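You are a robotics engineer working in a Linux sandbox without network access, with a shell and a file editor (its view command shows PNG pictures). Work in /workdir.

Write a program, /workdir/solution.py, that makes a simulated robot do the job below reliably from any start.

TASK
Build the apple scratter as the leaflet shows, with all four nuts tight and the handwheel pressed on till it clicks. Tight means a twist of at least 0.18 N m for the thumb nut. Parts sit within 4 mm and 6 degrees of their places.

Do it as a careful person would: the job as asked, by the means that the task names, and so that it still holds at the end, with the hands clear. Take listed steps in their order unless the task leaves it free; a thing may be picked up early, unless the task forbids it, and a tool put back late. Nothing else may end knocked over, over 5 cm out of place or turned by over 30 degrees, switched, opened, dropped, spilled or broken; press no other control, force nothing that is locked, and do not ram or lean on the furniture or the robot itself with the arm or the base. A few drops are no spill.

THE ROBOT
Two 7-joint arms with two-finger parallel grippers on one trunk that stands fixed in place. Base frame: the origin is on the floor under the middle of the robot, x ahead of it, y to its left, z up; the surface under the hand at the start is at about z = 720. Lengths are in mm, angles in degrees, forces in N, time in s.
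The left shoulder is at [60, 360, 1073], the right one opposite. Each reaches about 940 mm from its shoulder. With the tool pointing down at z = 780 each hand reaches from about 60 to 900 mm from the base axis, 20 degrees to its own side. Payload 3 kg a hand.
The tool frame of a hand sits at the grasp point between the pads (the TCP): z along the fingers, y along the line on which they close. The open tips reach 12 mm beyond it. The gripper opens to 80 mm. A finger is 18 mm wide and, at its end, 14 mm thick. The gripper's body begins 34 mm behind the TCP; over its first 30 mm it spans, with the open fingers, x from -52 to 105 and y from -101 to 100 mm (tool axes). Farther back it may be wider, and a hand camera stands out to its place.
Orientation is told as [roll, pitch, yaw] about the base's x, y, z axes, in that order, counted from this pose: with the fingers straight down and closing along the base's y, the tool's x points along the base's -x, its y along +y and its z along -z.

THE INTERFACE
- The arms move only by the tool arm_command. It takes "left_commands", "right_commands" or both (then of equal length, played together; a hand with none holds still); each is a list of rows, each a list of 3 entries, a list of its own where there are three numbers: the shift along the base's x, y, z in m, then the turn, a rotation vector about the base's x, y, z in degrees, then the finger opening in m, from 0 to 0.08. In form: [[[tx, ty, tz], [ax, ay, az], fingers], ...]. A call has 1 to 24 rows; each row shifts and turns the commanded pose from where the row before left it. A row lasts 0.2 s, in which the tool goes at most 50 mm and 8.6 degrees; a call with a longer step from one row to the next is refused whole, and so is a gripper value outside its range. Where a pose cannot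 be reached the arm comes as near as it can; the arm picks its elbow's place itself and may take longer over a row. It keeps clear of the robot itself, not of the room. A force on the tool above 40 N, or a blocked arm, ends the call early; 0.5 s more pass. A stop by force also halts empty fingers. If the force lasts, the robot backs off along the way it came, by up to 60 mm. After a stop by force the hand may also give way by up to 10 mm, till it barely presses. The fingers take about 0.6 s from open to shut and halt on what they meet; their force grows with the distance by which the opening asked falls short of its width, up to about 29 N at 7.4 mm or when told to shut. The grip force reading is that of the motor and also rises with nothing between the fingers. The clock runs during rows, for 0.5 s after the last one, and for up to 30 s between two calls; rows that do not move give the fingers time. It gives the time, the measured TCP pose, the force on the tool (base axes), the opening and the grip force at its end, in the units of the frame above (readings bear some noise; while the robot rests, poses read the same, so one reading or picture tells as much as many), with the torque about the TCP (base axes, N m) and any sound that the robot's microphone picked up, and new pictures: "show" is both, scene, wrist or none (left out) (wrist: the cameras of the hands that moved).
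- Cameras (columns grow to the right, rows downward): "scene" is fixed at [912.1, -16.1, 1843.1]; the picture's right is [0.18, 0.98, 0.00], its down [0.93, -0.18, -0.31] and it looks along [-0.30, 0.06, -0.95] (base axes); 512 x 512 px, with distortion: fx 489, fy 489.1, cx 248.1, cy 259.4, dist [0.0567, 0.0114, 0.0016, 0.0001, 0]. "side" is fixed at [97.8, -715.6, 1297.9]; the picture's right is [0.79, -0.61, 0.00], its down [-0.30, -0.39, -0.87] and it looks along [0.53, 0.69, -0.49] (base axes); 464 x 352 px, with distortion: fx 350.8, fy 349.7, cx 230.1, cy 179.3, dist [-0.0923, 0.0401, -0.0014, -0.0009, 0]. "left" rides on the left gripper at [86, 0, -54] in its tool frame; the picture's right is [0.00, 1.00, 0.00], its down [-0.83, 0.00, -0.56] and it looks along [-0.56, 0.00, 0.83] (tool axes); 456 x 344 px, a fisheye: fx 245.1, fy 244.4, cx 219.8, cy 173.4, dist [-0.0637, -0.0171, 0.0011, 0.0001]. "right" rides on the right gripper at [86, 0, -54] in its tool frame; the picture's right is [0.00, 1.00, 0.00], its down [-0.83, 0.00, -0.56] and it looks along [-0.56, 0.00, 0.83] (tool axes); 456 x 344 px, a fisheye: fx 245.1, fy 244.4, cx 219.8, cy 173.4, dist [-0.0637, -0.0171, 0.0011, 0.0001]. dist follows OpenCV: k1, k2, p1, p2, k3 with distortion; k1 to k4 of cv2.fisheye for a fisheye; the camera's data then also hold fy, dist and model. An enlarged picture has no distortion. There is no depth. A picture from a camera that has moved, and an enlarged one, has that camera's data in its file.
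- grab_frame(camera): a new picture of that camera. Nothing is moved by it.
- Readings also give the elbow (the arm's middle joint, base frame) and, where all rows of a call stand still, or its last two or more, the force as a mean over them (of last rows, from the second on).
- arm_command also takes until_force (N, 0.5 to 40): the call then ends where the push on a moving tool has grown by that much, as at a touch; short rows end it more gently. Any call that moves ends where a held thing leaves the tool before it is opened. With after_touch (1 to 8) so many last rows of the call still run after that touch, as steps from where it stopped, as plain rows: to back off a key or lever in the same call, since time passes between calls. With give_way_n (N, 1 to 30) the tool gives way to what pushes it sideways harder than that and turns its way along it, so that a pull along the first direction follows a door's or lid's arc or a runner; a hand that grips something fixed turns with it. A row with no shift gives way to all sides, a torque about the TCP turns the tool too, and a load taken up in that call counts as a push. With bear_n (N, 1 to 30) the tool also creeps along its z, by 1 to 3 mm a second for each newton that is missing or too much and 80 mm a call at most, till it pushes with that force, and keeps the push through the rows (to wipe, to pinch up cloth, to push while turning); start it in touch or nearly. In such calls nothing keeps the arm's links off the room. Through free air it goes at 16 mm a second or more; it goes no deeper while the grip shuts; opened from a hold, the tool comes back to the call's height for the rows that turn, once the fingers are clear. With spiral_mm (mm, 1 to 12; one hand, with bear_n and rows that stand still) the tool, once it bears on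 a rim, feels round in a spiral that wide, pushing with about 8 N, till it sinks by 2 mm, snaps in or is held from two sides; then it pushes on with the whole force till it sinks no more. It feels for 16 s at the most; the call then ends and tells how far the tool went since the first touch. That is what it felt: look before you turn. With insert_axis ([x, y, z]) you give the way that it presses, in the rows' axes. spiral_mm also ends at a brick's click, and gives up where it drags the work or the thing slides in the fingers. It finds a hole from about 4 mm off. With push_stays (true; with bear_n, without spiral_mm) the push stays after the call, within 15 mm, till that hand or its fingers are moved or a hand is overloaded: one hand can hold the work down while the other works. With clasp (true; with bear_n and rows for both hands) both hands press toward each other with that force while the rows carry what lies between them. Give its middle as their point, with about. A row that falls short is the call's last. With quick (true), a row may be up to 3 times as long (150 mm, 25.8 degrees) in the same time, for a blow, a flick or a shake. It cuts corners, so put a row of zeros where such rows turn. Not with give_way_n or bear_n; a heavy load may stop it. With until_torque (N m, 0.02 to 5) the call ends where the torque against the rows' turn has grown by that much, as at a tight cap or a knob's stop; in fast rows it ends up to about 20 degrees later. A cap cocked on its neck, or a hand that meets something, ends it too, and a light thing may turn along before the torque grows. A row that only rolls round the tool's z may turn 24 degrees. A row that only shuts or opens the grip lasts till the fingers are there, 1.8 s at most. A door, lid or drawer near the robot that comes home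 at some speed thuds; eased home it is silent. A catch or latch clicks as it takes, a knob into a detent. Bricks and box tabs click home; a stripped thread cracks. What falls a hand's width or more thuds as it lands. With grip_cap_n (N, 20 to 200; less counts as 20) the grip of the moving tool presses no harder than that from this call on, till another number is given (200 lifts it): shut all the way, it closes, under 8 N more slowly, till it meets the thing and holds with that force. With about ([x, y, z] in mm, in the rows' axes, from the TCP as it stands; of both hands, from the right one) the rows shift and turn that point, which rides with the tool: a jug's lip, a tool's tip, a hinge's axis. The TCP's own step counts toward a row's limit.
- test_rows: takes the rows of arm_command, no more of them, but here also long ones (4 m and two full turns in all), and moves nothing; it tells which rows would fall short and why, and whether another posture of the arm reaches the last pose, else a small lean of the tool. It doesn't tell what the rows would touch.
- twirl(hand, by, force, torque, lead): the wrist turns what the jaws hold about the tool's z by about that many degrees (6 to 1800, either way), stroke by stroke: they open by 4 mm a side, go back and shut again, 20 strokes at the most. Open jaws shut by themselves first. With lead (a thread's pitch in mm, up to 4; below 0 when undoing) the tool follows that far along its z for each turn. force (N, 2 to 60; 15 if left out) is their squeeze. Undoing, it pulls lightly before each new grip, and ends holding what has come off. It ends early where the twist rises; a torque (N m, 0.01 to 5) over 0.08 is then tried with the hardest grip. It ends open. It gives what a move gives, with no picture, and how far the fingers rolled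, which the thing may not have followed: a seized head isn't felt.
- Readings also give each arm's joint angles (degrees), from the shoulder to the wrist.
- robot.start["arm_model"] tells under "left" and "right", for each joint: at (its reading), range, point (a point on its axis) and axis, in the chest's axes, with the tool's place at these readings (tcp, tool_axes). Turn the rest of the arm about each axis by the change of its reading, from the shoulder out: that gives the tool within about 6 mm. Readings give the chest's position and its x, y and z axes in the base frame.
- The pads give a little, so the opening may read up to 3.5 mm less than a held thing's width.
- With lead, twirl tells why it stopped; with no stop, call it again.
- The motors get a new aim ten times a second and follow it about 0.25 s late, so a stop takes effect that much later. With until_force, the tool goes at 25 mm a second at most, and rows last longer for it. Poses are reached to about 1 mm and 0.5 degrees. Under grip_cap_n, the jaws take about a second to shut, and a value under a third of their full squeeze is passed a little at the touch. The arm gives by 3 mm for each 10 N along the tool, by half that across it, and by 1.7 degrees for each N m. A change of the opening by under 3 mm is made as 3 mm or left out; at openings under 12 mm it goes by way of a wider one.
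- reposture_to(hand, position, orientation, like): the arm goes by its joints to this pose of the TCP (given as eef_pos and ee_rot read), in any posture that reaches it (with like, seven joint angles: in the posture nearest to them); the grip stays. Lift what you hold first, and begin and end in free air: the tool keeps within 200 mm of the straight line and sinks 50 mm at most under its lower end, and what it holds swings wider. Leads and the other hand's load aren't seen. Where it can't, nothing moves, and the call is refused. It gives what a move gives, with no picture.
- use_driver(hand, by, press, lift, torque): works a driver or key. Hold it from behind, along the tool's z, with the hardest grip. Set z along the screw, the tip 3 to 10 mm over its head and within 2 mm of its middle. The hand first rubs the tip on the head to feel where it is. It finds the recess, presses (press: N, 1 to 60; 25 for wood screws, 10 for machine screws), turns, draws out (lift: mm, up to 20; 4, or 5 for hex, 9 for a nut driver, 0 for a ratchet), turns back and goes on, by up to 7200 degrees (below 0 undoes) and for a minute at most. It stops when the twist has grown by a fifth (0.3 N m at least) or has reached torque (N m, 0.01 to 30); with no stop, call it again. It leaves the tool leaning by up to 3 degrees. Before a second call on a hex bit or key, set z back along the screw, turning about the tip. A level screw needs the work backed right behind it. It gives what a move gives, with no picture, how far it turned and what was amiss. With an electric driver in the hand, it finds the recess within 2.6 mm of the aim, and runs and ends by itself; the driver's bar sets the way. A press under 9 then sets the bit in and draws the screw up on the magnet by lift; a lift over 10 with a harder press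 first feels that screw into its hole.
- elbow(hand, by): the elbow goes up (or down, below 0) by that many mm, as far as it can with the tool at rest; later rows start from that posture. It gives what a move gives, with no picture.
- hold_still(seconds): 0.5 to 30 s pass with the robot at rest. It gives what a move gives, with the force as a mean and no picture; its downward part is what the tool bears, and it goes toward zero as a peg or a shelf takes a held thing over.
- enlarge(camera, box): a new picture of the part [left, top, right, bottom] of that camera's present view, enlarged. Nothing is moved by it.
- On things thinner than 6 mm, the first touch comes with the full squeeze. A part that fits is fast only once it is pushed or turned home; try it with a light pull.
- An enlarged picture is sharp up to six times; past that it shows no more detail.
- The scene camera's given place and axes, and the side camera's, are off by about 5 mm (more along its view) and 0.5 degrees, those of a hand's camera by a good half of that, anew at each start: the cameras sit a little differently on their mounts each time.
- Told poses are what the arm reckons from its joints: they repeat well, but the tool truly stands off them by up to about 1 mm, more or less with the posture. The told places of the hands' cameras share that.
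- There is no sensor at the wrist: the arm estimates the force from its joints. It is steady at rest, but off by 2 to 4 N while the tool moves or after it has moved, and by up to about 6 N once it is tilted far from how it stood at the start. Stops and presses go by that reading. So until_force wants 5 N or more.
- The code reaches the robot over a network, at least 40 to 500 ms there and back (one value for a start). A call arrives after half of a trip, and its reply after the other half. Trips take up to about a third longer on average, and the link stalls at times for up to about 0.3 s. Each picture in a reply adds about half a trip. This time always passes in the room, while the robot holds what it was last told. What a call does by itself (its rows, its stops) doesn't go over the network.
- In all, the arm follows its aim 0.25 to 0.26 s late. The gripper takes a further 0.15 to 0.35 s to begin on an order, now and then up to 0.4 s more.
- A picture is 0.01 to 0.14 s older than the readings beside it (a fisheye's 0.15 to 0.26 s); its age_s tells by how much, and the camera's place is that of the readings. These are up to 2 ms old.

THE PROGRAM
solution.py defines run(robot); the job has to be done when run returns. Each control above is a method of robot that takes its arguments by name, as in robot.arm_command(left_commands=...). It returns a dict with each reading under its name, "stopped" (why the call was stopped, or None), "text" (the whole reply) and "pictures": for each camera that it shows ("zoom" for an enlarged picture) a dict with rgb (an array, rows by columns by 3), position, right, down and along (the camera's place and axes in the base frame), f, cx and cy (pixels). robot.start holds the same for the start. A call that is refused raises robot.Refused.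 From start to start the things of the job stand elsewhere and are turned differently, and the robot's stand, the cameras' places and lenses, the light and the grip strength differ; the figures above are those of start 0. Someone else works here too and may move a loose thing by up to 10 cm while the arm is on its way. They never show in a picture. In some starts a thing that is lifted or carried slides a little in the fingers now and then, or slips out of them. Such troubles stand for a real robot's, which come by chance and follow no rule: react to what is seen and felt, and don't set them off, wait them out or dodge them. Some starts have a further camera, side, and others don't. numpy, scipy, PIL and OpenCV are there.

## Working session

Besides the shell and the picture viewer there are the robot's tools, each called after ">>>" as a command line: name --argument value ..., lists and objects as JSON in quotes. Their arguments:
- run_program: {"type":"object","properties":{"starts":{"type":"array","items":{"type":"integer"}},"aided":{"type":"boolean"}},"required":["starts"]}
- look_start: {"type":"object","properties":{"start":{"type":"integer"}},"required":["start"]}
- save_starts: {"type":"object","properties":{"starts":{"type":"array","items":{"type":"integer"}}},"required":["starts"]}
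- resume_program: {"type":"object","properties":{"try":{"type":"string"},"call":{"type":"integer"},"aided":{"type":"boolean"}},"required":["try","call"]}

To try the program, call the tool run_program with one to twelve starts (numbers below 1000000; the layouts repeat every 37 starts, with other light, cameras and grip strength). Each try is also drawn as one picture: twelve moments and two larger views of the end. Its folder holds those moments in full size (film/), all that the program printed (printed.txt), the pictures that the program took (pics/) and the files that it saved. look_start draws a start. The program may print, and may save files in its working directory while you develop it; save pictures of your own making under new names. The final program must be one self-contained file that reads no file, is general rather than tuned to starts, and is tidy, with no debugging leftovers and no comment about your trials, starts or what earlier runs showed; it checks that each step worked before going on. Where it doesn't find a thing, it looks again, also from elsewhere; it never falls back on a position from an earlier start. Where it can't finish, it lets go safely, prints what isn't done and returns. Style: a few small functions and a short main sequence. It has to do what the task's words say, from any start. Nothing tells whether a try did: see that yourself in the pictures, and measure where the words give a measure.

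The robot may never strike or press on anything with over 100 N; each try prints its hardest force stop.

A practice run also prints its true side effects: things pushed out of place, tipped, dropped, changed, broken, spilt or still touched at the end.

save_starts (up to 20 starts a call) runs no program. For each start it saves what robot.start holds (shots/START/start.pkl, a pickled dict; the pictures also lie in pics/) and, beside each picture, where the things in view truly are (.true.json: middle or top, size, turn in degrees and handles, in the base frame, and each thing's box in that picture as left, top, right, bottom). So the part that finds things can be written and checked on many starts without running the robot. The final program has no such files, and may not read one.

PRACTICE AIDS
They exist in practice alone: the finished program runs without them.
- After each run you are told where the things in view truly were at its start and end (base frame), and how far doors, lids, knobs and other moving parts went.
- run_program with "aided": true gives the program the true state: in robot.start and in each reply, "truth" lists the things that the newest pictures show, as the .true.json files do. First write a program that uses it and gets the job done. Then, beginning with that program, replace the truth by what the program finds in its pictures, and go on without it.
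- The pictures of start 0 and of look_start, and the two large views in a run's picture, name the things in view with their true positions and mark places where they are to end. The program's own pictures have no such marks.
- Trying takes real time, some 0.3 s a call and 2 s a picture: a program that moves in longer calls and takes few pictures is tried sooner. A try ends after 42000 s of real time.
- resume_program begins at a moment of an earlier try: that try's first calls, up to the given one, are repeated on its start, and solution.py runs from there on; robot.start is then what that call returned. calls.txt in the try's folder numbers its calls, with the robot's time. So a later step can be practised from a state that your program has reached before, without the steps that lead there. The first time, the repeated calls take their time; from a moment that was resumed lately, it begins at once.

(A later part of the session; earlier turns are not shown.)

```bash
cd /workdir; grep -n "" runs/049_start137/log.txt | sed -n 85,215p | cut -c1-260; ls runs/049_start137/*.pkl | tr '\n' ' '
```

```text
85:[384 817s]    #57 aim [ 0.06  0.18 -0.21  0.   -0.02  0.04] m=0.74/0.29 [ 0.04 -0.07  0.16  0.    0.17 -0.01] m=0.75/0.26
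86:[390 828s]    #58 feel gap 26.0 [-0.25  0.01  0.08 -0.06 -0.87 -0.04] m=0.89/0.25
87:[390 828s]       off seat [-0.06  0.55 22.03  0.62  0.1  -0.06] F [-0.9, -0.6, -1.8]
88:[392 831s]    #59 feel gap 26.0 [-0.15  0.28 -0.08 -0.01  0.12  0.04] m=0.98/0.17
89:[392 831s]       off seat [-0.35  1.13 -0.19  0.7   0.11  0.2 ] F [-1.3, -0.5, 1.8]
90:[395 836s]    #60 confirm [-0.41 -0.01  0.01 -0.01 -0.01 -0.06] m=0.73/0.36 [-0.25 -0.01 -0.69 -0.37  0.49  0.41] m=0.76/0.32
91:[395 836s] FIT bush right score 4.1 from (466.7 -456.1 719.3 | 0.0 0.0 45.7) tool (466.7 -456.1 742.3 | -0.0 0.0 -44.3) open 38 l0 o0 c0 t0 to (683.8 22.2 813.3 | 0.0 0.0 -90.8)
92:[400 847s]    #61 sight [-1.75 -0.53 -0.06  0.    0.    0.71] m=0.91/0.37
93:[407 858s]    #62 feel gap 26.0 [ 0.23  0.2  -0.27 -0.06 -0.24 -0.02] m=0.90/0.26
94:[413 876s]    #63 feel gap 26.0 [-0.1  -0.23 -0.18 -0.01 -0.98 -0.03] m=0.88/0.25
95:[418 885s]    #64 aim [-0.69  0.37 -0.28  0.   -0.   -0.17] m=0.67/0.32 [0.16 0.03 0.29 0.   1.05 0.01] m=0.73/0.24
96:[423 894s]    #65 aim [ 0.11  0.45 -0.07  0.01 -0.    0.01] m=0.67/0.29 [-0.19 -0.11 -0.03  0.01  0.61 -0.03] m=0.76/0.24
97:[428 903s]    #66 aim [-0.24 -0.13 -0.09  0.01  0.01 -0.  ] m=0.67/0.30 [0.07 0.05 0.15 0.   0.42 0.01] m=0.77/0.24
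98:[434 914s]    #67 feel gap 26.0 [ 0.17  0.39 -0.19  0.   -1.14  0.06] m=0.90/0.23
99:[434 914s]       off seat [ 0.33  0.54 21.6   1.39 -0.05  0.09] F [-1.4, -1.5, -3.2]
100:[436 917s]    #68 feel gap 26.0 [-1.07  0.17  0.28 -0.02 -0.34 -0.02] m=0.97/0.16
101:[436 917s]       off seat [-0.18  1.7   0.35  1.63  0.06  0.11] F [-1.7, -1.4, 2.5]
102:[439 922s]    #69 confirm [ 0.34  0.13 -0.39  0.01 -0.01  0.09] m=0.69/0.36 [ 0.21 -0.38 -0.51  0.03  0.05 -0.14] m=0.79/0.32
103:[439 922s] FIT board left score 7.4 from (649.7 210.2 727.6 | 0.0 -0.0 0.3) tool (649.7 210.2 797.6 | 0.0 -0.0 0.3) open 22 l0 o0 c0 t0 to (721.6 -37.6 778.9 | 0.0 0.0 -91.0)
104:[447 938s]    #70 sight [ 0.91 -0.   -0.01  0.    0.   -0.11] m=0.85/0.35
105:[453 947s]    #71 feel gap 8.1 [ 0.    0.03  0.39  0.02  0.37 -0.14] m=0.96/0.42
106:[458 956s]    #72 feel gap 8.1 [-0.06  0.03  0.23 -0.28  0.02 -0.27] m=0.87/0.42
107:[462 963s]    #73 aim [ 0.49  0.49 -0.06  0.    0.01 -0.02] m=0.74/0.31 [ 0.28 -0.1   0.07 -0.01 -0.12 -0.03] m=0.83/0.43
108:[467 972s]    #74 aim [ 0.13  0.13 -0.02  0.    0.01 -0.03] m=0.75/0.30 [-0.23  0.01 -0.04 -0.02 -0.04  0.01] m=0.82/0.43
109:[470 977s]    #75 aim [-0.11 -0.34 -0.02 -0.    0.02  0.  ] m=0.75/0.30 [ 0.19 -0.31  0.09 -0.01  0.12  0.  ] m=0.81/0.43
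110:[473 982s]    #76 feel gap 8.1 [ 0.02  0.38 -0.71  0.08 -0.04  0.08] m=0.88/0.42
111:[473 982s]       off seat [-0.84  0.36 56.5   0.02  0.31 -0.06] F [-0.2, -3.5, 0.5]
112:[474 986s]       arm_command in ['carry_out', 'insert'] STOP stopped in row 14 (left hand): the force on the tool changed by as much as was asked; the commanded pose now lies on the row's line, as far along as the tool go heard None F [1.5, -2.3, 2.2] T [0
113:[475 986s]    #77 feel gap 8.1 [ 0.64  0.   -0.46 -0.01 -0.94  0.1 ] m=0.88/0.27
114:[475 986s]       off seat [ 0.27  0.26  0.95 -0.08 -0.62 -0.16] F [1.5, -2.3, 2.2]
115:[478 990s]    #78 confirm [ 0.15  0.32 -0.03 -0.01  0.01 -0.01] m=0.77/0.30 [-0.07  0.08 -0.21 -0.26 -0.21 -0.29] m=0.88/0.34
116:[478 990s] FIT board left score 7.3 from (649.6 249.9 727.7 | 0.0 -0.0 0.5) tool (649.6 249.9 797.7 | 0.0 -0.0 0.5) open 22 l0 o0 c0 t0 to (645.9 -36.8 778.8 | 0.0 0.0 -91.0)
117:[483 998s]    #79 sight [ 1.31 -0.01 -0.01  0.    0.   -0.32] m=0.86/0.35
118:[489 1008s]    #80 feel gap 8.1 [ 0.63  0.51  0.48 -0.09  0.43  0.02] m=0.95/0.40
119:[494 1018s]    #81 feel gap 8.1 [ 0.23  0.02 -0.2   0.09 -0.13 -0.12] m=0.90/0.42
120:[496 1021s]    #82 aim [-0.32  0.36  0.27 -0.01  0.    0.  ] m=0.74/0.28 [ 0.14  0.14  0.27  0.02  0.06 -0.07] m=0.87/0.41
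121:[501 1030s]    #83 aim [ 0.04 -0.    0.07 -0.01  0.01 -0.02] m=0.75/0.27 [-0.27 -0.08 -0.18  0.   -0.01 -0.  ] m=0.88/0.41
122:[506 1039s]    #84 aim [ 0.24 -0.24  0.01 -0.01  0.    0.02] m=0.75/0.28 [-0.07 -0.25 -0.   -0.   -0.02 -0.02] m=0.88/0.41
123:[512 1050s]    #85 feel gap 8.1 [ 0.1  -0.08  0.33 -0.07  0.46  0.06] m=0.92/0.40
124:[512 1050s]       off seat [-0.19 -0.23 55.7   0.04  0.09  0.05] F [0.3, -1.4, 2.7]
125:[514 1054s]    #86 feel gap 8.1 [ 0.9  -0.2   0.11 -0.01  0.88  0.09] m=0.88/0.25
126:[514 1054s]       off seat [-2.18 -0.22  0.03 -0.03  1.37  0.05] F [-0.8, -1.9, 5.3]
127:[517 1058s]    #87 confirm [-0.17 -0.06 -0.24 -0.01 -0.   -0.05] m=0.75/0.27 [-0.72 -0.17 -0.44 -0.1  -0.14  0.13] m=0.89/0.34
128:[517 1058s] FIT drum left score 2.4 from (840.6 175.4 757.7 | 0.0 -0.0 -89.9) tool (840.9 72.4 757.7 | 20.0 -0.0 -89.9) open 30 l0 o0 c0 t0 to (684.0 -37.4 832.1 | 10.0 0.0 -91.1)
129:[520 1065s]    #88 sight [ 1.14 -0.28 -0.02  0.   -0.   -0.3 ] m=0.70/0.28
130:[530 1082s]    #89 feel gap 9.6 [-0.01  0.06 -0.01 -0.    1.8   0.06] m=0.48/0.10
131:[534 1091s]    #90 feel gap 9.6 [ 0.17 -0.17  0.48 -0.   -0.69 -0.03] m=0.53/0.11
132:[539 1100s]    #91 aim [ 0.15 -0.34 -0.25  0.02 -0.    0.32] m=0.77/0.05 [ 0.08  0.04  0.15  0.   -0.51  0.01] m=0.46/0.11
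133:[543 1110s] TROUBLE in carry_out the left hand falls short
134:[544 1114s]       arm_command in ['travel', 'must_go'] STOP stopped in row 14 (left hand): the held thing left the tool; the commanded pose is now the measured one heard None F [0.3, -2.6, 1.7] T [0.38, 0.18, 0.17] at [802.1, 21.7, 931.6]
135:[544 1114s] TROUBLE in travel the left hand was stopped: stopped in row 14 (left hand): the held thing left the tool; the commanded pose is now the measured one
136:[545 1119s]       arm_command in ['clear_hands', 'put_back'] STOP stopped in row 21 (left hand): the force on the tool changed by as much as was asked; the commanded pose now lies on the row's line, as far along as the tool go heard None F [0.2, -2.6, 1.5]
137:[571 1155s]    #92 survey [ 0.32 -0.1  -0.   -0.    0.   -0.29] m=0.23/2.32
138:[571 1155s] GUESSES drum 0.40(685,-26,74,0) 0.54(749,156,0,0) 0.51(743,159,0,0) 0.41(725,156,0,0) 0.40(773,159,0,0) 0.39(767,159,0,0) 0.36(719,153,0,0)
139:[583 1181s] BEST drum (684.3 -29.5 833.4 | -0.0 0.0 -88.5) m=0.07/1.33
140:[599 1211s] BEST drum (745.5 145.3 748.0 | -0.0 -0.0 14.1) m=0.66/1.87
141:[599 1211s] FOUND [] built 7 base (685.2 -25.9 718.9 | 0.0 0.0 -89.5) hopper(693,-375,14) rail(528,-183,178) nut(521,24,0) rail(420,-99,0) nut(638,-198,45) nut(484,321,180) nut(399,-300,45) wheel(499,-358,-45) drum(746,145,14) leaflet(937,-42,-2) rack(650,
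142:[599 1211s] STAGE drum left score 7.3 from (745.5 145.3 748.0 | -0.0 -0.0 14.1) tool (772.4 153.2 754.3 | -10.2 9.8 12.4) open 72 l10 o0 c0 t0 to (408.7 211.3 747.0 | 0.0 0.0 -45.0)
143:[604 1251s]       arm_command in ['travel', 'must_go'] STOP stopped in row 4 (left hand): the force on the tool passed its limit at 40 N (the readings are from after the stop); the commanded pose is now the measured one heard None F [0.7, -1.2, 2.5] T [0.4
144:[604 1251s] TROUBLE in travel the left hand was stopped: stopped in row 4 (left hand): the force on the tool passed its limit at 40 N (the readings are from after the stop); the commanded pose is now the measured one
145:[628 1295s]    #93 survey [ 0.26 -0.42  0.08  0.   -0.   -0.15] m=0.24/1.53
146:[628 1295s] FOUND [] built 7 base (686.3 -23.2 719.0 | 0.0 0.0 -86.2) hopper(693,-375,14) rail(528,-183,178) nut(521,24,0) rail(420,-99,0) nut(638,-198,45) nut(484,321,180) nut(399,-300,45) wheel(499,-358,-45) drum(746,145,14) leaflet(937,-42,-2) rack(650,
147:[628 1295s] STAGE drum left score 5.7 from (745.5 145.3 748.0 | -0.0 -0.0 14.1) tool (772.2 154.2 754.0 | -20.3 9.4 10.7) open 72 l10 o0 c0 t0 to (408.7 211.3 747.0 | 0.0 0.0 -45.0)
148:[634 1313s]       arm_command in ['travel', 'must_go'] STOP stopped in row 3 (left hand): the force on the tool passed its limit at 40 N (the readings are from after the stop); the commanded pose is now the measured one heard None F [-1.0, 0.9, 4.7] T [0.4
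149:[634 1313s] TROUBLE in travel the left hand was stopped: stopped in row 3 (left hand): the force on the tool passed its limit at 40 N (the readings are from after the stop); the commanded pose is now the measured one
150:[659 1351s]    #94 survey [-0.85  0.52 -0.16  0.    0.   -0.49] m=0.25/2.24
151:[659 1351s] FOUND [] built 7 base (684.5 -10.5 718.8 | 0.0 0.0 -90.7) hopper(693,-375,14) rail(528,-183,178) nut(521,24,0) rail(420,-99,0) nut(638,-198,45) nut(484,321,180) nut(399,-300,45) wheel(499,-358,-45) drum(746,145,14) leaflet(937,-42,-2) rack(650,
152:[659 1351s] STAGE drum left score 5.1 from (745.5 145.3 748.0 | -0.0 -0.0 14.1) tool (772.2 154.2 754.0 | 20.3 -9.4 -169.3) open 72 l-10 o0 c0 t0 to (664.0 400.0 747.0 | 0.0 0.0 0.0)
153:[667 1370s]       arm_command in ['travel', 'must_go'] STOP stopped in row 3 (left hand): the force on the tool passed its limit at 44 N (the readings are from after the stop); the commanded pose is now the measured one heard None F [0.8, -1.7, 3.2] T [0.3
154:[667 1370s] TROUBLE in travel the left hand was stopped: stopped in row 3 (left hand): the force on the tool passed its limit at 44 N (the readings are from after the stop); the commanded pose is now the measured one
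155:[693 1411s]    #95 survey [-0.48 -1.05  0.07 -0.   -0.    0.47] m=0.23/0.86
156:[693 1411s] FOUND [] built 7 base (688.0 -1.1 718.9 | 0.0 0.0 -88.7) hopper(693,-375,14) rail(528,-183,178) nut(521,24,0) rail(420,-99,0) nut(638,-198,45) nut(484,321,180) nut(399,-300,45) wheel(499,-358,-45) drum(746,145,14) leaflet(937,-42,-2) rack(650,2
157:[693 1411s] STAGE drum left score 3.7 from (745.5 145.3 748.0 | -0.0 -0.0 14.1) tool (775.0 155.3 754.9 | -21.2 18.7 7.1) open 72 l20 o0 c0 t0 to (408.7 211.3 747.0 | 0.0 0.0 -45.0)
158:[701 1432s]       arm_command in ['travel', 'must_go'] STOP stopped in row 3 (left hand): the force on the tool passed its limit at 44 N (the readings are from after the stop); the commanded pose is now the measured one heard None F [0.0, -0.3, 2.7] T [0.3
159:[701 1432s] TROUBLE in travel the left hand was stopped: stopped in row 3 (left hand): the force on the tool passed its limit at 44 N (the readings are from after the stop); the commanded pose is now the measured one
160:[726 1466s]    #96 survey [-0.59 -0.33  0.01 -0.    0.    0.13] m=0.28/2.27
161:[726 1466s] FOUND [] built 7 base (679.9 11.3 718.9 | 0.0 0.0 -88.6) hopper(693,-375,14) rail(528,-183,178) nut(521,24,0) rail(420,-99,0) nut(638,-198,45) nut(484,321,180) nut(399,-300,45) wheel(499,-358,-45) drum(746,145,14) leaflet(937,-42,-2) rack(650,2
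162:[726 1466s] STAGE drum left score 3.5 from (745.5 145.3 748.0 | -0.0 -0.0 14.1) tool (775.0 155.3 754.9 | 21.2 -18.7 -172.9) open 72 l-20 o0 c0 t0 to (388.7 211.3 747.0 | 0.0 0.0 -45.0)
163:[735 1492s]       arm_command in ['travel', 'must_go'] STOP stopped in row 3 (left hand): the force on the tool passed its limit at 45 N (the readings are from after the stop); the commanded pose is now the measured one heard None F [-1.7, 1.5, 4.0] T [0.4
164:[735 1492s] TROUBLE in travel the left hand was stopped: stopped in row 3 (left hand): the force on the tool passed its limit at 45 N (the readings are from after the stop); the commanded pose is now the measured one
165:[760 1539s]    #97 survey [-0.67  0.87  0.24 -0.   -0.   -0.13] m=0.27/1.48
166:[760 1539s] FOUND [] built 7 base (692.8 10.8 719.1 | 0.0 0.0 -87.7) hopper(693,-375,14) rail(528,-183,178) nut(521,24,0) rail(420,-99,0) nut(638,-198,45) nut(484,321,180) nut(399,-300,45) wheel(499,-358,-45) drum(746,145,14) leaflet(937,-42,-2) rack(650,2
167:[760 1539s] DRAG drum left score 4.1 from (745.5 145.3 748.0 | -0.0 -0.0 14.1) tool (674.4 130.1 767.5 | -0.0 42.0 105.0) to (670.5 145.3 748.0 | -0.0 -0.0 14.1)
168:[763 1576s]       drift 30 -> 2 z 946 [ 24.   5.   2. 136.  38.  29.  52.] [ 25.   5.   0. 136.  38.  29.  51.]
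169:[766 1581s]    #98 sight [-0.47 -1.76 -0.04 -0.    0.   -0.18] m=0.82/0.39
170:[768 1586s]       arm_command in ['drag'] STOP stopped in row 9 (left hand): the force on the tool changed by as much as was asked; the commanded pose now lies on the row's line, as far along as the tool got heard None F [3.1, -3.9, 3.4] T [0.91, 0.3, 0.04
171:[769 1590s]       BEAR [607.3, 103.9, 740.7] [1.8, 2.5, 9.8] 
172:[772 1593s]    #99 sight [-2.25  3.24  0.01  0.   -0.    3.53] m=0.42/0.34
173:[772 1593s] TROUBLE in drag the drum is not where it was
174:[797 1633s]    #100 survey [-0.61 -0.13  0.61  0.    0.   -0.58] m=0.32/2.32
175:[797 1633s] GUESSES drum 0.61(728,153,0,0) 0.58(725,153,0,0) 0.40(704,24,75,0) 0.42(752,156,0,0) 0.38(707,141,0,0) 0.41(749,156,0,0) 0.39(725,171,20,0)
176:[813 1665s] BEST drum (728.0 142.4 747.7 | 0.0 0.0 16.9) m=0.75/1.56
177:[813 1665s] FOUND [] built 7 base (704.2 23.9 719.8 | 0.0 0.0 -92.3) hopper(693,-375,14) rail(528,-183,178) nut(521,24,0) rail(420,-99,0) nut(638,-198,45) nut(484,321,180) nut(399,-300,45) wheel(499,-358,-45) drum(728,142,17) leaflet(937,-42,-2) rack(650,2
178:[813 1665s] FIT drum left score 3.8 from (728.0 142.4 747.7 | 0.0 0.0 16.9) tool (826.6 172.4 747.7 | 0.0 0.0 16.9) open 30 l0 o0 c0 t0 to (704.2 23.9 832.8 | 0.0 0.0 -92.3)
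179:[819 1699s]    #101 sight [-1.33 -1.99  0.03  0.   -0.    0.34] m=0.65/0.34
180:[827 1711s]    #102 feel gap 9.6 [ 1.1   0.15  0.59 -0.   -1.35  0.04] m=0.74/0.14
181:[832 1721s]    #103 feel gap 9.6 [ 0.15 -0.11 -0.34  0.   -0.7  -0.04] m=0.74/0.14
182:[837 1730s]    #104 aim [-2.09  4.   -0.74  0.    0.   -0.58] m=0.24/0.05 [-0.15 -0.12 -0.31  0.    0.41 -0.02] m=0.75/0.14
183:[837 1730s] TROUBLE in carry_out the scratter is not where it was
184:[842 1740s]    #105 feel gap 9.6 [ 0.31 -0.53 -0.17  0.   -0.04 -0.02] m=0.76/0.14
185:[849 1754s]    #106 sight [-1.7   0.02  0.    0.   -0.    0.21] m=0.63/0.36
186:[875 1794s]    #107 survey [-0.17  0.1   0.41 -0.   -0.    1.18] m=0.33/0.92
187:[875 1794s] FOUND [] built 7 base (716.6 31.1 720.2 | 0.0 0.0 -87.1) hopper(693,-375,14) rail(528,-183,178) nut(521,24,0) rail(420,-99,0) nut(638,-198,45) nut(484,321,180) nut(399,-300,45) wheel(499,-358,-45) drum(725,140,17) leaflet(937,-42,-2) rack(650,2
188:[875 1794s] FIT drum left score 5.2 from (725.1 140.3 747.7 | 0.0 -0.0 17.5) tool (823.3 171.3 747.7 | 0.0 -0.0 17.5) open 30 l0 o0 c0 t0 to (716.6 31.1 833.2 | 10.0 0.0 -87.1)
189:[883 1815s]    #108 sight [ 0.44  0.08  0.02  0.   -0.    0.03] m=0.66/0.35
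190:[892 1829s]    #109 feel gap 9.6 [ 1.8   0.32  0.73 -0.   -0.57  0.17] m=0.76/0.13
191:[898 1840s]    #110 feel gap 9.6 [-0.47 -0.07 -0.64 -0.   -0.91  0.  ] m=0.72/0.13
192:[903 1849s]    #111 aim [-5.07  2.53  1.17  0.   -0.01  2.92] m=0.31/0.05 [-0.18  0.06 -0.29 -0.   -0.03  0.03] m=0.71/0.14
193:[903 1849s] TROUBLE in carry_out the scratter is not where it was
194:[908 1860s]    #112 feel gap 9.6 [ 0.16 -0.   -0.01 -0.   -0.03  0.08] m=0.78/0.14
195:[915 1873s]    #113 sight [-0.94 -0.43  0.01  0.   -0.   -0.25] m=0.62/0.36
196:[939 1907s]    #114 survey [-2.18  1.12 -0.46  0.    0.    4.69] m=0.60/2.45
197:[939 1907s] FOUND [] built 7 base (719.3 26.0 719.7 | 0.0 0.0 -78.4) hopper(693,-375,14) rail(528,-183,178) nut(521,24,0) rail(420,-99,0) nut(638,-198,45) nut(484,321,180) nut(399,-300,45) wheel(499,-358,-45) drum(725,140,17) leaflet(937,-42,-2) rack(650,2
198:[939 1907s] FIT drum left score 5.3 from (724.5 140.0 747.7 | -0.0 -0.0 17.3) tool (822.9 170.6 747.7 | -0.0 -0.0 17.3) open 30 l0 o0 c0 t0 to (719.3 26.0 832.7 | 10.0 0.0 -78.4)
199:[946 1926s]    #115 sight [ 0.02 -0.05  0.01  0.   -0.    0.08] m=0.65/0.35
200:[955 1941s]    #116 feel gap 9.6 [ 0.3   0.38  1.41 -0.   -1.41  0.05] m=0.72/0.14
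201:[960 1951s]    #117 feel gap 9.6 [ 0.01 -0.06 -1.15  0.   -0.81 -0.06] m=0.68/0.14
202:[962 1953s]    #118 aim [ 1.16 -0.49 -0.88  0.02 -0.01  0.84] m=0.67/0.06 [ 0.21  0.    0.07  0.   -0.12 -0.01] m=0.68/0.14
203:[964 1956s]    #119 aim [-0.01 -0.22 -0.18  0.01 -0.01  0.05] m=0.69/0.05 [ 0.09 -0.05 -0.09  0.    0.05 -0.02] m=0.70/0.14
204:[966 1958s]    #120 aim [-0.17  0.07 -0.13  0.01 -0.01  0.02] m=0.69/0.05 [ 0.16 -0.    0.03 -0.   -0.11  0.  ] m=0.70/0.14
205:[972 1969s]    #121 feel gap 9.6 [ 0.03  0.04 -0.34  0.   -0.11 -0.02] m=0.69/0.14
206:[972 1969s]       off seat [ 0.25  5.91 32.01 -0.01 -0.22 -0.03] F [0.5, -1.6, -1.0]
207:[973 1972s]       arm_command in ['carry_out', 'insert'] STOP stopped in row 9 (left hand): the force on the tool changed by as much as was asked; the commanded pose now lies on the row's line, as far along as the tool got heard None F [-0.6, -1.5, -1.5] T
208:[974 1972s]    #122 feel gap 9.6 [ 0.18  0.32 -0.14 -0.    0.15  0.03] m=0.75/0.12
209:[974 1972s]       off seat [-0.17  0.95  1.05 -0.01 -0.   -0.27] F [-0.6, -1.5, -1.5]
210:[977 1976s]    #123 confirm [ 0.13  0.41  0.09  0.02 -0.01 -0.06] m=0.70/0.12 [ 0.43 -0.11 -0.29 -0.04 -0.01 -0.04] m=0.70/0.25
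211:[977 1976s] FIT rail left score 4.9 from (528.3 -182.6 719.5 | -0.0 -0.0 178.4) tool (529.8 -126.7 734.5 | -0.0 0.0 -91.6) open 32 l0 o0 c0 t0 to (731.9 -33.7 838.5 | 0.0 0.0 -77.5)
212:[981 1987s]    #124 sight [ 0.73 -0.28  0.   -0.    0.   -0.2 ] m=0.88/0.54
213:[987 1996s]    #125 feel gap 20.0 [-0.45  0.16  0.52 -0.04 -0.39  0.07] m=0.90/0.25
214:[992 2006s]    #126 feel gap 20.0 [-0.27  0.38 -0.01 -0.    0.5  -0.01] m=0.92/0.25
215:[997 2015s]    #127 aim [ 0.15  0.43  1.18  0.01  0.   -0.27] m=0.70/0.18 [-0.07 -0.16  0.09 -0.    0.09  0.05] m=0.89/0.25
runs/049_start137/close_1366.pkl runs/049_start137/close_1406.pkl runs/049_start137/close_1446.pkl runs/049_start137/close_1484.pkl runs/049_start137/close_1521.pkl runs/049_start137/close_1561.pkl runs/049_start137/close_1601.pkl runs/049_start137/close_1638.pkl runs/049_start137/close_1673.pkl runs/049_start137/close_1712.pkl runs/049_start137/close_1748.pkl runs/049_start137/close_1785.pkl runs/049_start137/close_1822.pkl runs/049_start137/close_1859.pkl runs/049_start137/close_1896.pkl runs/049_start137/close_212.pkl runs/049_start137/close_583.pkl runs/049_start137/close_599.pkl runs/049_start137/close_813.pkl runs/049_start137/state_1018.pkl runs/049_start137/state_104.pkl runs/049_start137/state_1056.pkl runs/049_start137/state_1098.pkl runs/049_start137/state_1129.pkl runs/049_start137/state_1161.pkl runs/049_start137/state_1193.pkl runs/049_start137/state_1228.pkl runs/049_start137/state_1267.pkl runs/049_start137/state_1302.pkl runs/049_start137/state_1328.pkl runs/049_start137/state_133.pkl runs/049_start137/state_1354.pkl runs/049_start137/state_1366.pkl runs/049_start137/state_1391.pkl runs/049_start137/state_1406.pkl runs/049_start137/state_1432.pkl runs/049_start137/state_1446.pkl runs/049_start137/state_1472.pkl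 runs/049_start137/state_1484.pkl runs/049_start137/state_1509.pkl runs/049_start137/state_1521.pkl runs/049_start137/state_1547.pkl runs/049_start137/state_1561.pkl runs/049_start137/state_1587.pkl runs/049_start137/state_159.pkl runs/049_start137/state_1601.pkl runs/049_start137/state_1626.pkl runs/049_start137/state_1638.pkl runs/049_start137/state_1661.pkl runs/049_start137/state_1673.pkl runs/049_start137/state_1698.pkl runs/049_start137/state_1712.pkl runs/049_start137/state_173.pkl runs/049_start137/state_1736.pkl runs/049_start137/state_1748.pkl runs/049_start137/state_1773.pkl runs/049_start137/state_1785.pkl runs/049_start137/state_1808.pkl runs/049_start137/state_1822.pkl runs/049_start137/state_1846.pkl runs/049_start137/state_1859.pkl runs/049_start137/state_1883.pkl runs/049_start137/state_1896.pkl runs/049_start137/state_198.pkl runs/049_start137/state_212.pkl runs/049_start137/state_239.pkl runs/049_start137/state_281.pkl runs/049_start137/state_323.pkl runs/049_start137/state_354.pkl runs/049_start137/state_395.pkl runs/049_start137/state_439.pkl runs/049_start137/state_478.pkl runs/049_start137/state_517.pkl runs/049_start137/state_543.pkl runs/049_start137/state_544.pkl runs/049_start137/state_56.pkl runs/049_start137/state_571.pkl runs/049_start137/state_599.pkl runs/049_start137/state_604.pkl runs/049_start137/state_628.pkl runs/049_start137/state_634.pkl runs/049_start137/state_659.pkl runs/049_start137/state_667.pkl runs/049_start137/state_693.pkl runs/049_start137/state_701.pkl runs/049_start137/state_726.pkl runs/049_start137/state_735.pkl runs/049_start137/state_760.pkl runs/049_start137/state_772.pkl runs/049_start137/state_797.pkl runs/049_start137/state_80.pkl runs/049_start137/state_813.pkl runs/049_start137/state_837.pkl runs/049_start137/state_875.pkl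 runs/049_start137/state_903.pkl runs/049_start137/state_939.pkl runs/049_start137/state_977.pkl runs/049_start137/views_1354.pkl runs/049_start137/views_1391.pkl runs/049_start137/views_1432.pkl runs/049_start137/views_1472.pkl runs/049_start137/views_1509.pkl runs/049_start137/views_1547.pkl runs/049_start137/views_1587.pkl runs/049_start137/views_1626.pkl runs/049_start137/views_1661.pkl runs/049_start137/views_1698.pkl runs/049_start137/views_1736.pkl runs/049_start137/views_1773.pkl runs/049_start137/views_1808.pkl runs/049_start137/views_1846.pkl runs/049_start137/views_1883.pkl runs/049_start137/views_198.pkl runs/049_start137/views_571.pkl runs/049_start137/views_797.pkl 
```

```bash
cd /workdir; cat dev/e_find.py; cat /tmp/d8.py | head -40
```

```text
# ---------------------------------------------------------------- finding things

# A colour is told against the table's, in logarithms: brightness, redness, yellowness; and how far each may stray.
COLOURS = dict(table=((0.05, 0, -0.015), (0.28, 0.016, 0.035)), walnut=((-0.68, 0.155, -0.01), (0.22, 0.03, 0.09)),
               white=((0.22, -0.015, -0.18), (0.3, 0.02, 0.045)), oak=((-0.4, 0.11, 0.22), (0.25, 0.035, 0.11)),
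               bronze=((-0.74, -0.06, 0.66), (0.35, 0.08, 0.22)), lime=((0.1, -0.08, 0.11), (0.2, 0.02, 0.055)),
               beech=((0.1, 0.02, 0.1), (0.22, 0.018, 0.045)), green=((-0.55, -0.42, 0.03), (0.28, 0.09, 0.04)),
               black=((-1.1, 0.015, -0.14), (0.25, 0.03, 0.08)), red=((-0.73, 0.65, -0.08), (0.25, 0.15, 0.1)))

# rest: the pose on the table; level: the height of the slice that is sought; period: the turn after which that
# slice looks the same; turns: those that only the edges tell apart.
Look = collections.namedtuple('Look', 'colour rest level period turns')
LOOKS = dict(base=Look('walnut', pose(), 14, 180, [0]), leaflet=Look('white', pose(), 3, 1, [0]),
             hopper=Look('green', pose(), 7, 180, [0]), cheek=Look('oak', pose(), 98, 180, [0, 180]),
             dish=Look('white', pose(), 2, 180, [0]), board=Look('lime', pose(z=8), 86, 180, [0]),
             drum=Look('beech', pose(z=38), 44, 180, [*range(-36, 37, 9), *range(144, 217, 9)]),
             rail=Look('green', pose(), 20, 180, [0]), wheel=Look('red', pose(), 7, 72, range(0, 360, 72)),
             bush=Look('bronze', pose(), 12, 1, range(0, 180, 15)), nut=Look('black', pose(), 20, 1, [0]))
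# The turns of the other poses in which a part may come to rest.
FALLEN = dict(cheek=[(-90, -90), (-90, 90), (90,), (-90,)], board=[(0,), (90,), (0, 90)],
              rail=[(-90, -90), (90,)], bush=[(0, -90), (90, 0, -90), (180, 0, -90)],
              nut=[(0, -90), (0, -67), (0, 180)])
# The axis and the step of the turns that leave a part as it is, where these are not half turns.
SPINS = dict(nut=(EZ, 3), drum=(EX, 3), cheek=(EZ, 360), wheel=(EZ, 360))
CELL = 3.0
BENCH = np.stack(np.meshgrid(np.arange(200, 1120, CELL), np.arange(-720, 720, CELL), indexing='ij'), -1)
SIDEWAYS = 660
IN_REACH = np.hypot(BENCH[..., 0] - 60, (np.abs(BENCH[..., 1]) - 360).clip(0)) < 925
IN_REACH &= np.abs(BENCH[..., 1]) < SIDEWAYS
STANDS = dict(board='rack', drum='cradle')
FLAT = (3, 3, 0.3, 0, 0, 3)
SURE = 0.45
Guess = collections.namedtuple('Guess', 'score place look')


class Part:
    def __init__(self, kind, where):
        self.kind, self.pose, self.shape = kind, where, SHAPES[kind]

    @property
    def body(self):
        return self.shape, self.pose


def cloud(parts):
    return np.vstack([carry(part.pose, part.shape.skin) for part in parts])


def on_bench(places, height):
    return np.dstack([places, np.full(places.shape[:2], TABLE + height)])


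def colour_shares(view, wide):
    """For each colour, a picture of how likely each pixel is to have it; a wide view tells the table's colour."""
    ground = on_bench(BENCH[30:200:4, 60:-60:4], 0)
    table = np.median(wide.sample(ground)[wide.shows(ground)], axis=0)
    logs = np.log(view.rgb + 6) - np.log(table + 6)
    tones = logs @ np.float32([[1 / 3, 1, 0], [1 / 3, -1.5, 1], [1 / 3, 0.5, -1]])
    odds = {name: (1 + (((tones - np.float32(mean)) / np.float32(stray)) ** 2).sum(2) / 8) ** -5 / np.prod(stray)
            for name, (mean, stray) in COLOURS.items()}
    return {name: np.float32(value / (sum(odds.values()) + 0.5)) for name, value in odds.items()}


def trust(view, points):
    """How good a look the view has at the points: best from close by and from straight above."""
    way = view.pose[:3, 3] - points
    return view.shows(points) * unit(way)[..., 2].clip(0) ** 4 / np.linalg.norm(way, axis=-1)


def colour_map(views, colour, height, known=()):
    """How surely each place of the bench has the colour at that height, where no known thing of that colour is seen."""
    points = on_bench(BENCH, height)
    alike = [part.body for part in known if part.kind in LOOKS and LOOKS[part.kind].colour == colour]
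    total, weights = np.zeros(BENCH.shape[:2]), np.full(BENCH.shape[:2], 2e-5)
    for view in views:
        if view.shares is None:
            view.shares = colour_shares(view, view)
        free = np.ones(view.rgb.shape[:2], np.float32)
        for corners in (carry(where, hull.points) for shape, where in view.own[:2] + alike for hull in shape.hulls):
            cv2.fillConvexPoly(free, cv2.convexHull(np.int32(view.project(corners))), 0)
        share, free = np.moveaxis(view.sample(points, np.dstack([view.shares[colour], free])), -1, 0)
        weight = free * trust(view, points)
        total, weights = total + weight * share, weights + weight
    return np.float32(total / weights)


def table_top(views):
    """Which places of the bench lie on the table, whose far end may be out of sight."""
    bare = cv2.morphologyEx(np.uint8(colour_map(views, 'table', 0) > 0.5), cv2.MORPH_OPEN, np.ones((9, 9)))
    outline = cv2.convexHull(cv2.findNonZero(bare)) if bare.any() else np.zeros((1, 2), np.int32)
    return np.maximum.accumulate(cv2.erode(cv2.fillConvexPoly(0 * bare, outline, 1), np.ones((5, 5)))) > 0


def all_looks(kind):
    """How the part looks when upright, and in each of its other rests."""
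    shape, upright = SHAPES[kind], LOOKS[kind]
    period, turns = (1, range(0, 360, 20)) if shape.size < 30 else (180, upright.turns if kind == 'drum' else [0, 180])
    rests = [pose(z=28)] if kind == 'drum' else [lying(kind, *angles) for angles in FALLEN.get(kind, ())]
    return [upright] + [Look(upright.colour, rest, 0.7 * carry(rest, shape.corners)[:, 2].max(), period, turns)
                        for rest in rests]


def candidates(kind, look, views, known, support=0, region=True):
    """The places where the slice of such a part fits the colours, best first; the part may stand on a support."""
    shape, slices = SHAPES[kind], (1, 0.3) if look.level > 50 and tilt(look.rest) > 45 else (1,)
    seen = np.min([colour_map(views, look.colour, support + k * look.level, known) for k in slices], axis=0)
    half = np.linalg.norm(carry(look.rest, shape.corners)[:, :2], axis=1).max() // CELL + 5
    line = np.arange(-half, half + 1) * CELL
    patch = np.stack(np.meshgrid(line, line, look.level, indexing='ij'), -1).reshape(-1, 3)
    yaws, scores = np.arange(0, look.period, min(5, 400 / shape.size)), []
    for yaw in yaws:
        gap = shape.distance(carry(inv(pose(yaw=yaw) @ look.rest), patch)).reshape(len(line), -1)
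        inside, around = gap < 0, (gap > 2) & (gap < 11)
        stencil = np.float32(inside / inside.sum() - 0.8 * around / around.sum())
        scores.append(cv2.filter2D(seen, -1, stencil, borderType=cv2.BORDER_CONSTANT))
    best, turns = np.max(scores, 0) * (IN_REACH & region), yaws[np.argmax(scores, 0)]
    while best.max() > 0.12:
        index = np.unravel_index(best.argmax(), best.shape)
        place = pose(*BENCH[index], TABLE + support, yaw=turns[index])
        if not any(overlap(Part(kind, place @ look.rest), other) for other in known):
            yield Guess(best[index], place, look)
        best[np.linalg.norm(BENCH - BENCH[index], axis=-1) < max(20, 0.25 * shape.size)] = 0


def overlap(part, other):
    """Whether the part would lie within the other; it may lie in a stand, between rods or spokes, and on a ledge."""
    core = part.shape.centre + 0.5 * (part.shape.corners - part.shape.centre)
    points = carry(inv(other.pose) @ part.pose, np.vstack([core, part.shape.centre]))
    on_ledge = other.kind in ('hopper', 'dish') and cloud([part])[:, 2].min() > other.pose[2, 3] + 2
    if on_ledge or other.kind in ('base', 'wheel'):
        return (other.shape.distance(points) < 0).mean() > 0.15
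    inside = (points @ other.shape.cover[:, :3].T + other.shape.cover[:, 3]).max(1) < 0
    return inside.mean() > 0.15 and STANDS.get(part.kind) != other.kind


def fit_turned(views, kind, guess, others, height=0):
    """Fits the part in each turn that the colours leave open, and returns the fit that lies best on the edges."""
    is_round = guess.look.period == len(guess.look.turns) == 1
    ranges = np.array([7, 7, height, 0, 0, 0 if is_round else min(8, 500 / SHAPES[kind].size)])
    items = [single(kind, guess.place @ pose(yaw=turn) @ guess.look.rest, (3, 3, 0.3 + height / 3, 0, 0, 3))
             for turn in guess.look.turns]
    for item in items:
        search(views, item, others, ranges, 1.0 + height / 16)
        item.guess = item.pose
        refine(views, [item], others, rounds=(1.5, 1.0, 0.6))
    return max(items, key=lambda item: item.match)


def find(kind, count, views, known):
    """Up to so many upright parts of the kind, other than the known things."""
    found, others = [], [part.body for part in known]
    guesses = list(itertools.islice(candidates(kind, LOOKS[kind], views, known), count + 2))
    rivals = [guess for guess in guesses[count:] if guess.score > 0.75 * guesses[count - 1].score]
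    for guess in guesses[:count] + rivals:
        middle = carry(guess.place @ guess.look.rest, [SHAPES[kind].centre])
        nearest = sorted(views, key=lambda view: -(trust(view, middle) * (0.2 + view.clear(middle, others)))[0])[:4]
        item = fit_turned(nearest, kind, guess, others)
        found.append((guess.score * item.match, Part(kind, item.where)))
    parts = []
    for worth, part in sorted(found, key=lambda entry: -entry[0]):
        if worth > 0.1 and not any(overlap(part, other) for other in parts):
            parts.append(part)
    return parts[:count]


def within_colour(kind, middle, views, others):
    """A pose in any turn that keeps the part within its colour in all the views, bred from random ones."""
    shape, rng = SHAPES[kind], np.random.default_rng(0)
    line = np.linspace(-1, 1, 64) * (1.4 * shape.size + 15)
    grid = middle + np.stack(np.meshgrid(line, line, line, indexing='ij'), -1).reshape(64, -1, 3)
    seen = np.array([view.clear(grid.reshape(-1, 3), others).reshape(64, -1) for view in views])
    shares = np.array([view.sample(grid, view.shares[LOOKS[kind].colour]) for view in views])
    solid = np.where(seen, shares, 0.6).prod(0) * seen.any(0) - (grid[..., 2] < TABLE - 3)
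    solid = np.pad(solid.reshape(64, 64, 64)[1:-1, 1:-1, 1:-1], 1)
    points, odds = thinned(shape.skin, shape.size / 5) - shape.centre, solid.clip(0).ravel() ** 2 + 1e-12
    places, turns = rng.choice(grid.reshape(-1, 3), 4000, p=odds / odds.sum()), Rotation.random(4000, rng)
    for spread in np.geomspace(0.25, 0.02, 16):
        at = (places[:, None] + points @ turns.inv().as_matrix() - middle - line[0]) / (line[1] - line[0])
        kept = np.tile(np.argsort(-solid[tuple(at.round().astype(int).clip(0, 63).T)].mean(0))[:200], 8)
        noise = np.vstack([np.zeros((200, 6)), rng.normal(0, spread, (1400, 6))])
        places, turns = places[kept] + 0.6 * shape.size * noise[:, :3], Rotation.from_rotvec(noise[:, 3:]) * turns[kept]
    return nudge(np.r_[places[0], turns[0].as_rotvec(degrees=True)]) @ pose(*-shape.centre)


def look_alikes(kind):
    """The turns of the part after which it fills much the same room."""
    shape, extent = SHAPES[kind], np.ptp(SHAPES[kind].corners, axis=0)
    if kind in ('wheel', 'drum'):
        return HALF_TURNS if kind == 'drum' else [pose(yaw=yaw) for yaw in LOOKS[kind].turns]
    return [nudge(np.r_[shape.centre, turn.as_rotvec(degrees=True)]) @ pose(*-shape.centre)
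            for turn in Rotation.create_group('O') if np.allclose(np.abs(turn.apply(extent)), extent, atol=8)]


def nearest_rest(kind, where):
    """Of the poses in which the part is the same, the one that is nearest to one of its rests."""
    (axis, step), ups = SPINS.get(kind, (EZ, 180)), np.array([look.rest[2, :3] for look in all_looks(kind)])
    return max((where @ nudge(np.r_[0, 0, 0, turn * axis]) for turn in range(0, 360, step)),
               key=lambda turned: round((ups @ turned[2, :3]).max(), 4))


def fit_tumbled(views, kind, middle, others, at_rest):
    """Fits of a part that may lie or lean in any way, or nearly as it would at rest."""
    rough, shape = within_colour(kind, middle, views, others), SHAPES[kind]
    for where in [rough @ turn for turn in look_alikes(kind)] + [at_rest]:
        item = single(kind, where, (5, 5, 5, 8, 8, 8))
        for reach in (20, 12, 6):
            search(views, item, others, reach * np.repeat([1, min(2, 50 / shape.size)], 3), reach / 5)
        item.guess = item.pose
        refine(views, [item], others, rounds=(2, 1.5, 1, 0.6))
        if carry(item.where, shape.corners)[:, 2].min() > TABLE - 4:
            yield item


def faced(views, where, others):
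    """A cheek's pose, turned so that its grooves are on the face that shows dark streaks across the grain."""
    votes = 0
    for view, side, y in itertools.product(views, (1, -1), (38, -38)):
        patch = np.stack(np.meshgrid(10.3 * side, y + np.linspace(-12, 12, 33), np.arange(48, 95, 3)), -1)[:, 0]
        patch = carry(where, patch)
        seen = view.clear(patch.reshape(-1, 3), others).reshape(33, -1).all(0)
        if side * unit(view.pose[:3, 3] - patch[16, 0]) @ where[:3, 0] > 0.3 and seen.sum() > 5:
            profile = np.median(np.log(view.sample(patch).mean(2) + 6)[:, seen], axis=1)
            streak = cv2.morphologyEx(profile[None], cv2.MORPH_BLACKHAT, np.ones((1, 15))).max()
            votes -= side * (min(streak, 0.2) - 0.1)
    return where @ pose(yaw=180 * (votes < 0))
exec(open('/tmp/p6.py').read()); exec(open('/tmp/g1.py').read())
import warnings; warnings.simplefilter('ignore')
CASES=(('028_start3','cheek',9999),('028_start6','cheek',9999),('028_start20','nut',161),('028_start20','nut',9999),('028_start13','nut',228),('028_start11','wheel',1490),('028_start11','wheel',9999),('028_start18','board',9999),('028_start4','cheek',502),('028_start8','board',687),('028_start18','cheek',1242))
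def odd(b,kind): return max((p for p in b.loose if p.kind==kind),key=lambda p:tilt(p.pose))
if sys.argv[0].endswith('d8.py'):
  for run,kind,n in CASES:
    b=state(last(run,'state',n)); p=odd(b,kind); t=time.time()
    print(run,len(b.built),kind,show(p.pose),'fit %.1f'%best_fitting(arms,b,[p]).score,'fetch %.1f'%best_fetching(arms,b,p).score,'drag %.1f'%best_drag(arms,b,p).score,'shifts',len(clear_shifts(arms,b,p)),'touches',len(touches(p)),[(q.kind,*map(int,q.pose[:2,3])) for q in b.things(p) if np.linalg.norm((q.pose-p.pose)[:2,3])<170][:7],'%.0fs'%(time.time()-t))
```

```bash
cd /workdir/runs/049_start137; python3 -c "
import cv2,numpy as np
ims=[cv2.resize(cv2.imread(f'd{n:03d}.jpg'),(456,344)) for n in (88,89,90,91,102,103)]
cv2.imwrite('/tmp/v.png',np.vstack([np.hstack(ims[:3]),np.hstack(ims[3:])]))"; grep -h "feel gap 9\.[0-9]" /workdir/runs/049_start1*/log.txt | grep -o "m=[0-9.]*" | sort | uniq -c | tr '\n' ' '
```

```text
      1 m=0.48       1 m=0.53       1 m=0.63       2 m=0.66       1 m=0.67       2 m=0.68       1 m=0.69       3 m=0.70       2 m=0.72       7 m=0.73       6 m=0.74       4 m=0.75       5 m=0.76       1 m=0.77       6 m=0.78       5 m=0.79       1 m=0.80       3 m=0.81       1 m=0.82       2 m=0.83       1 m=0.84 
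```

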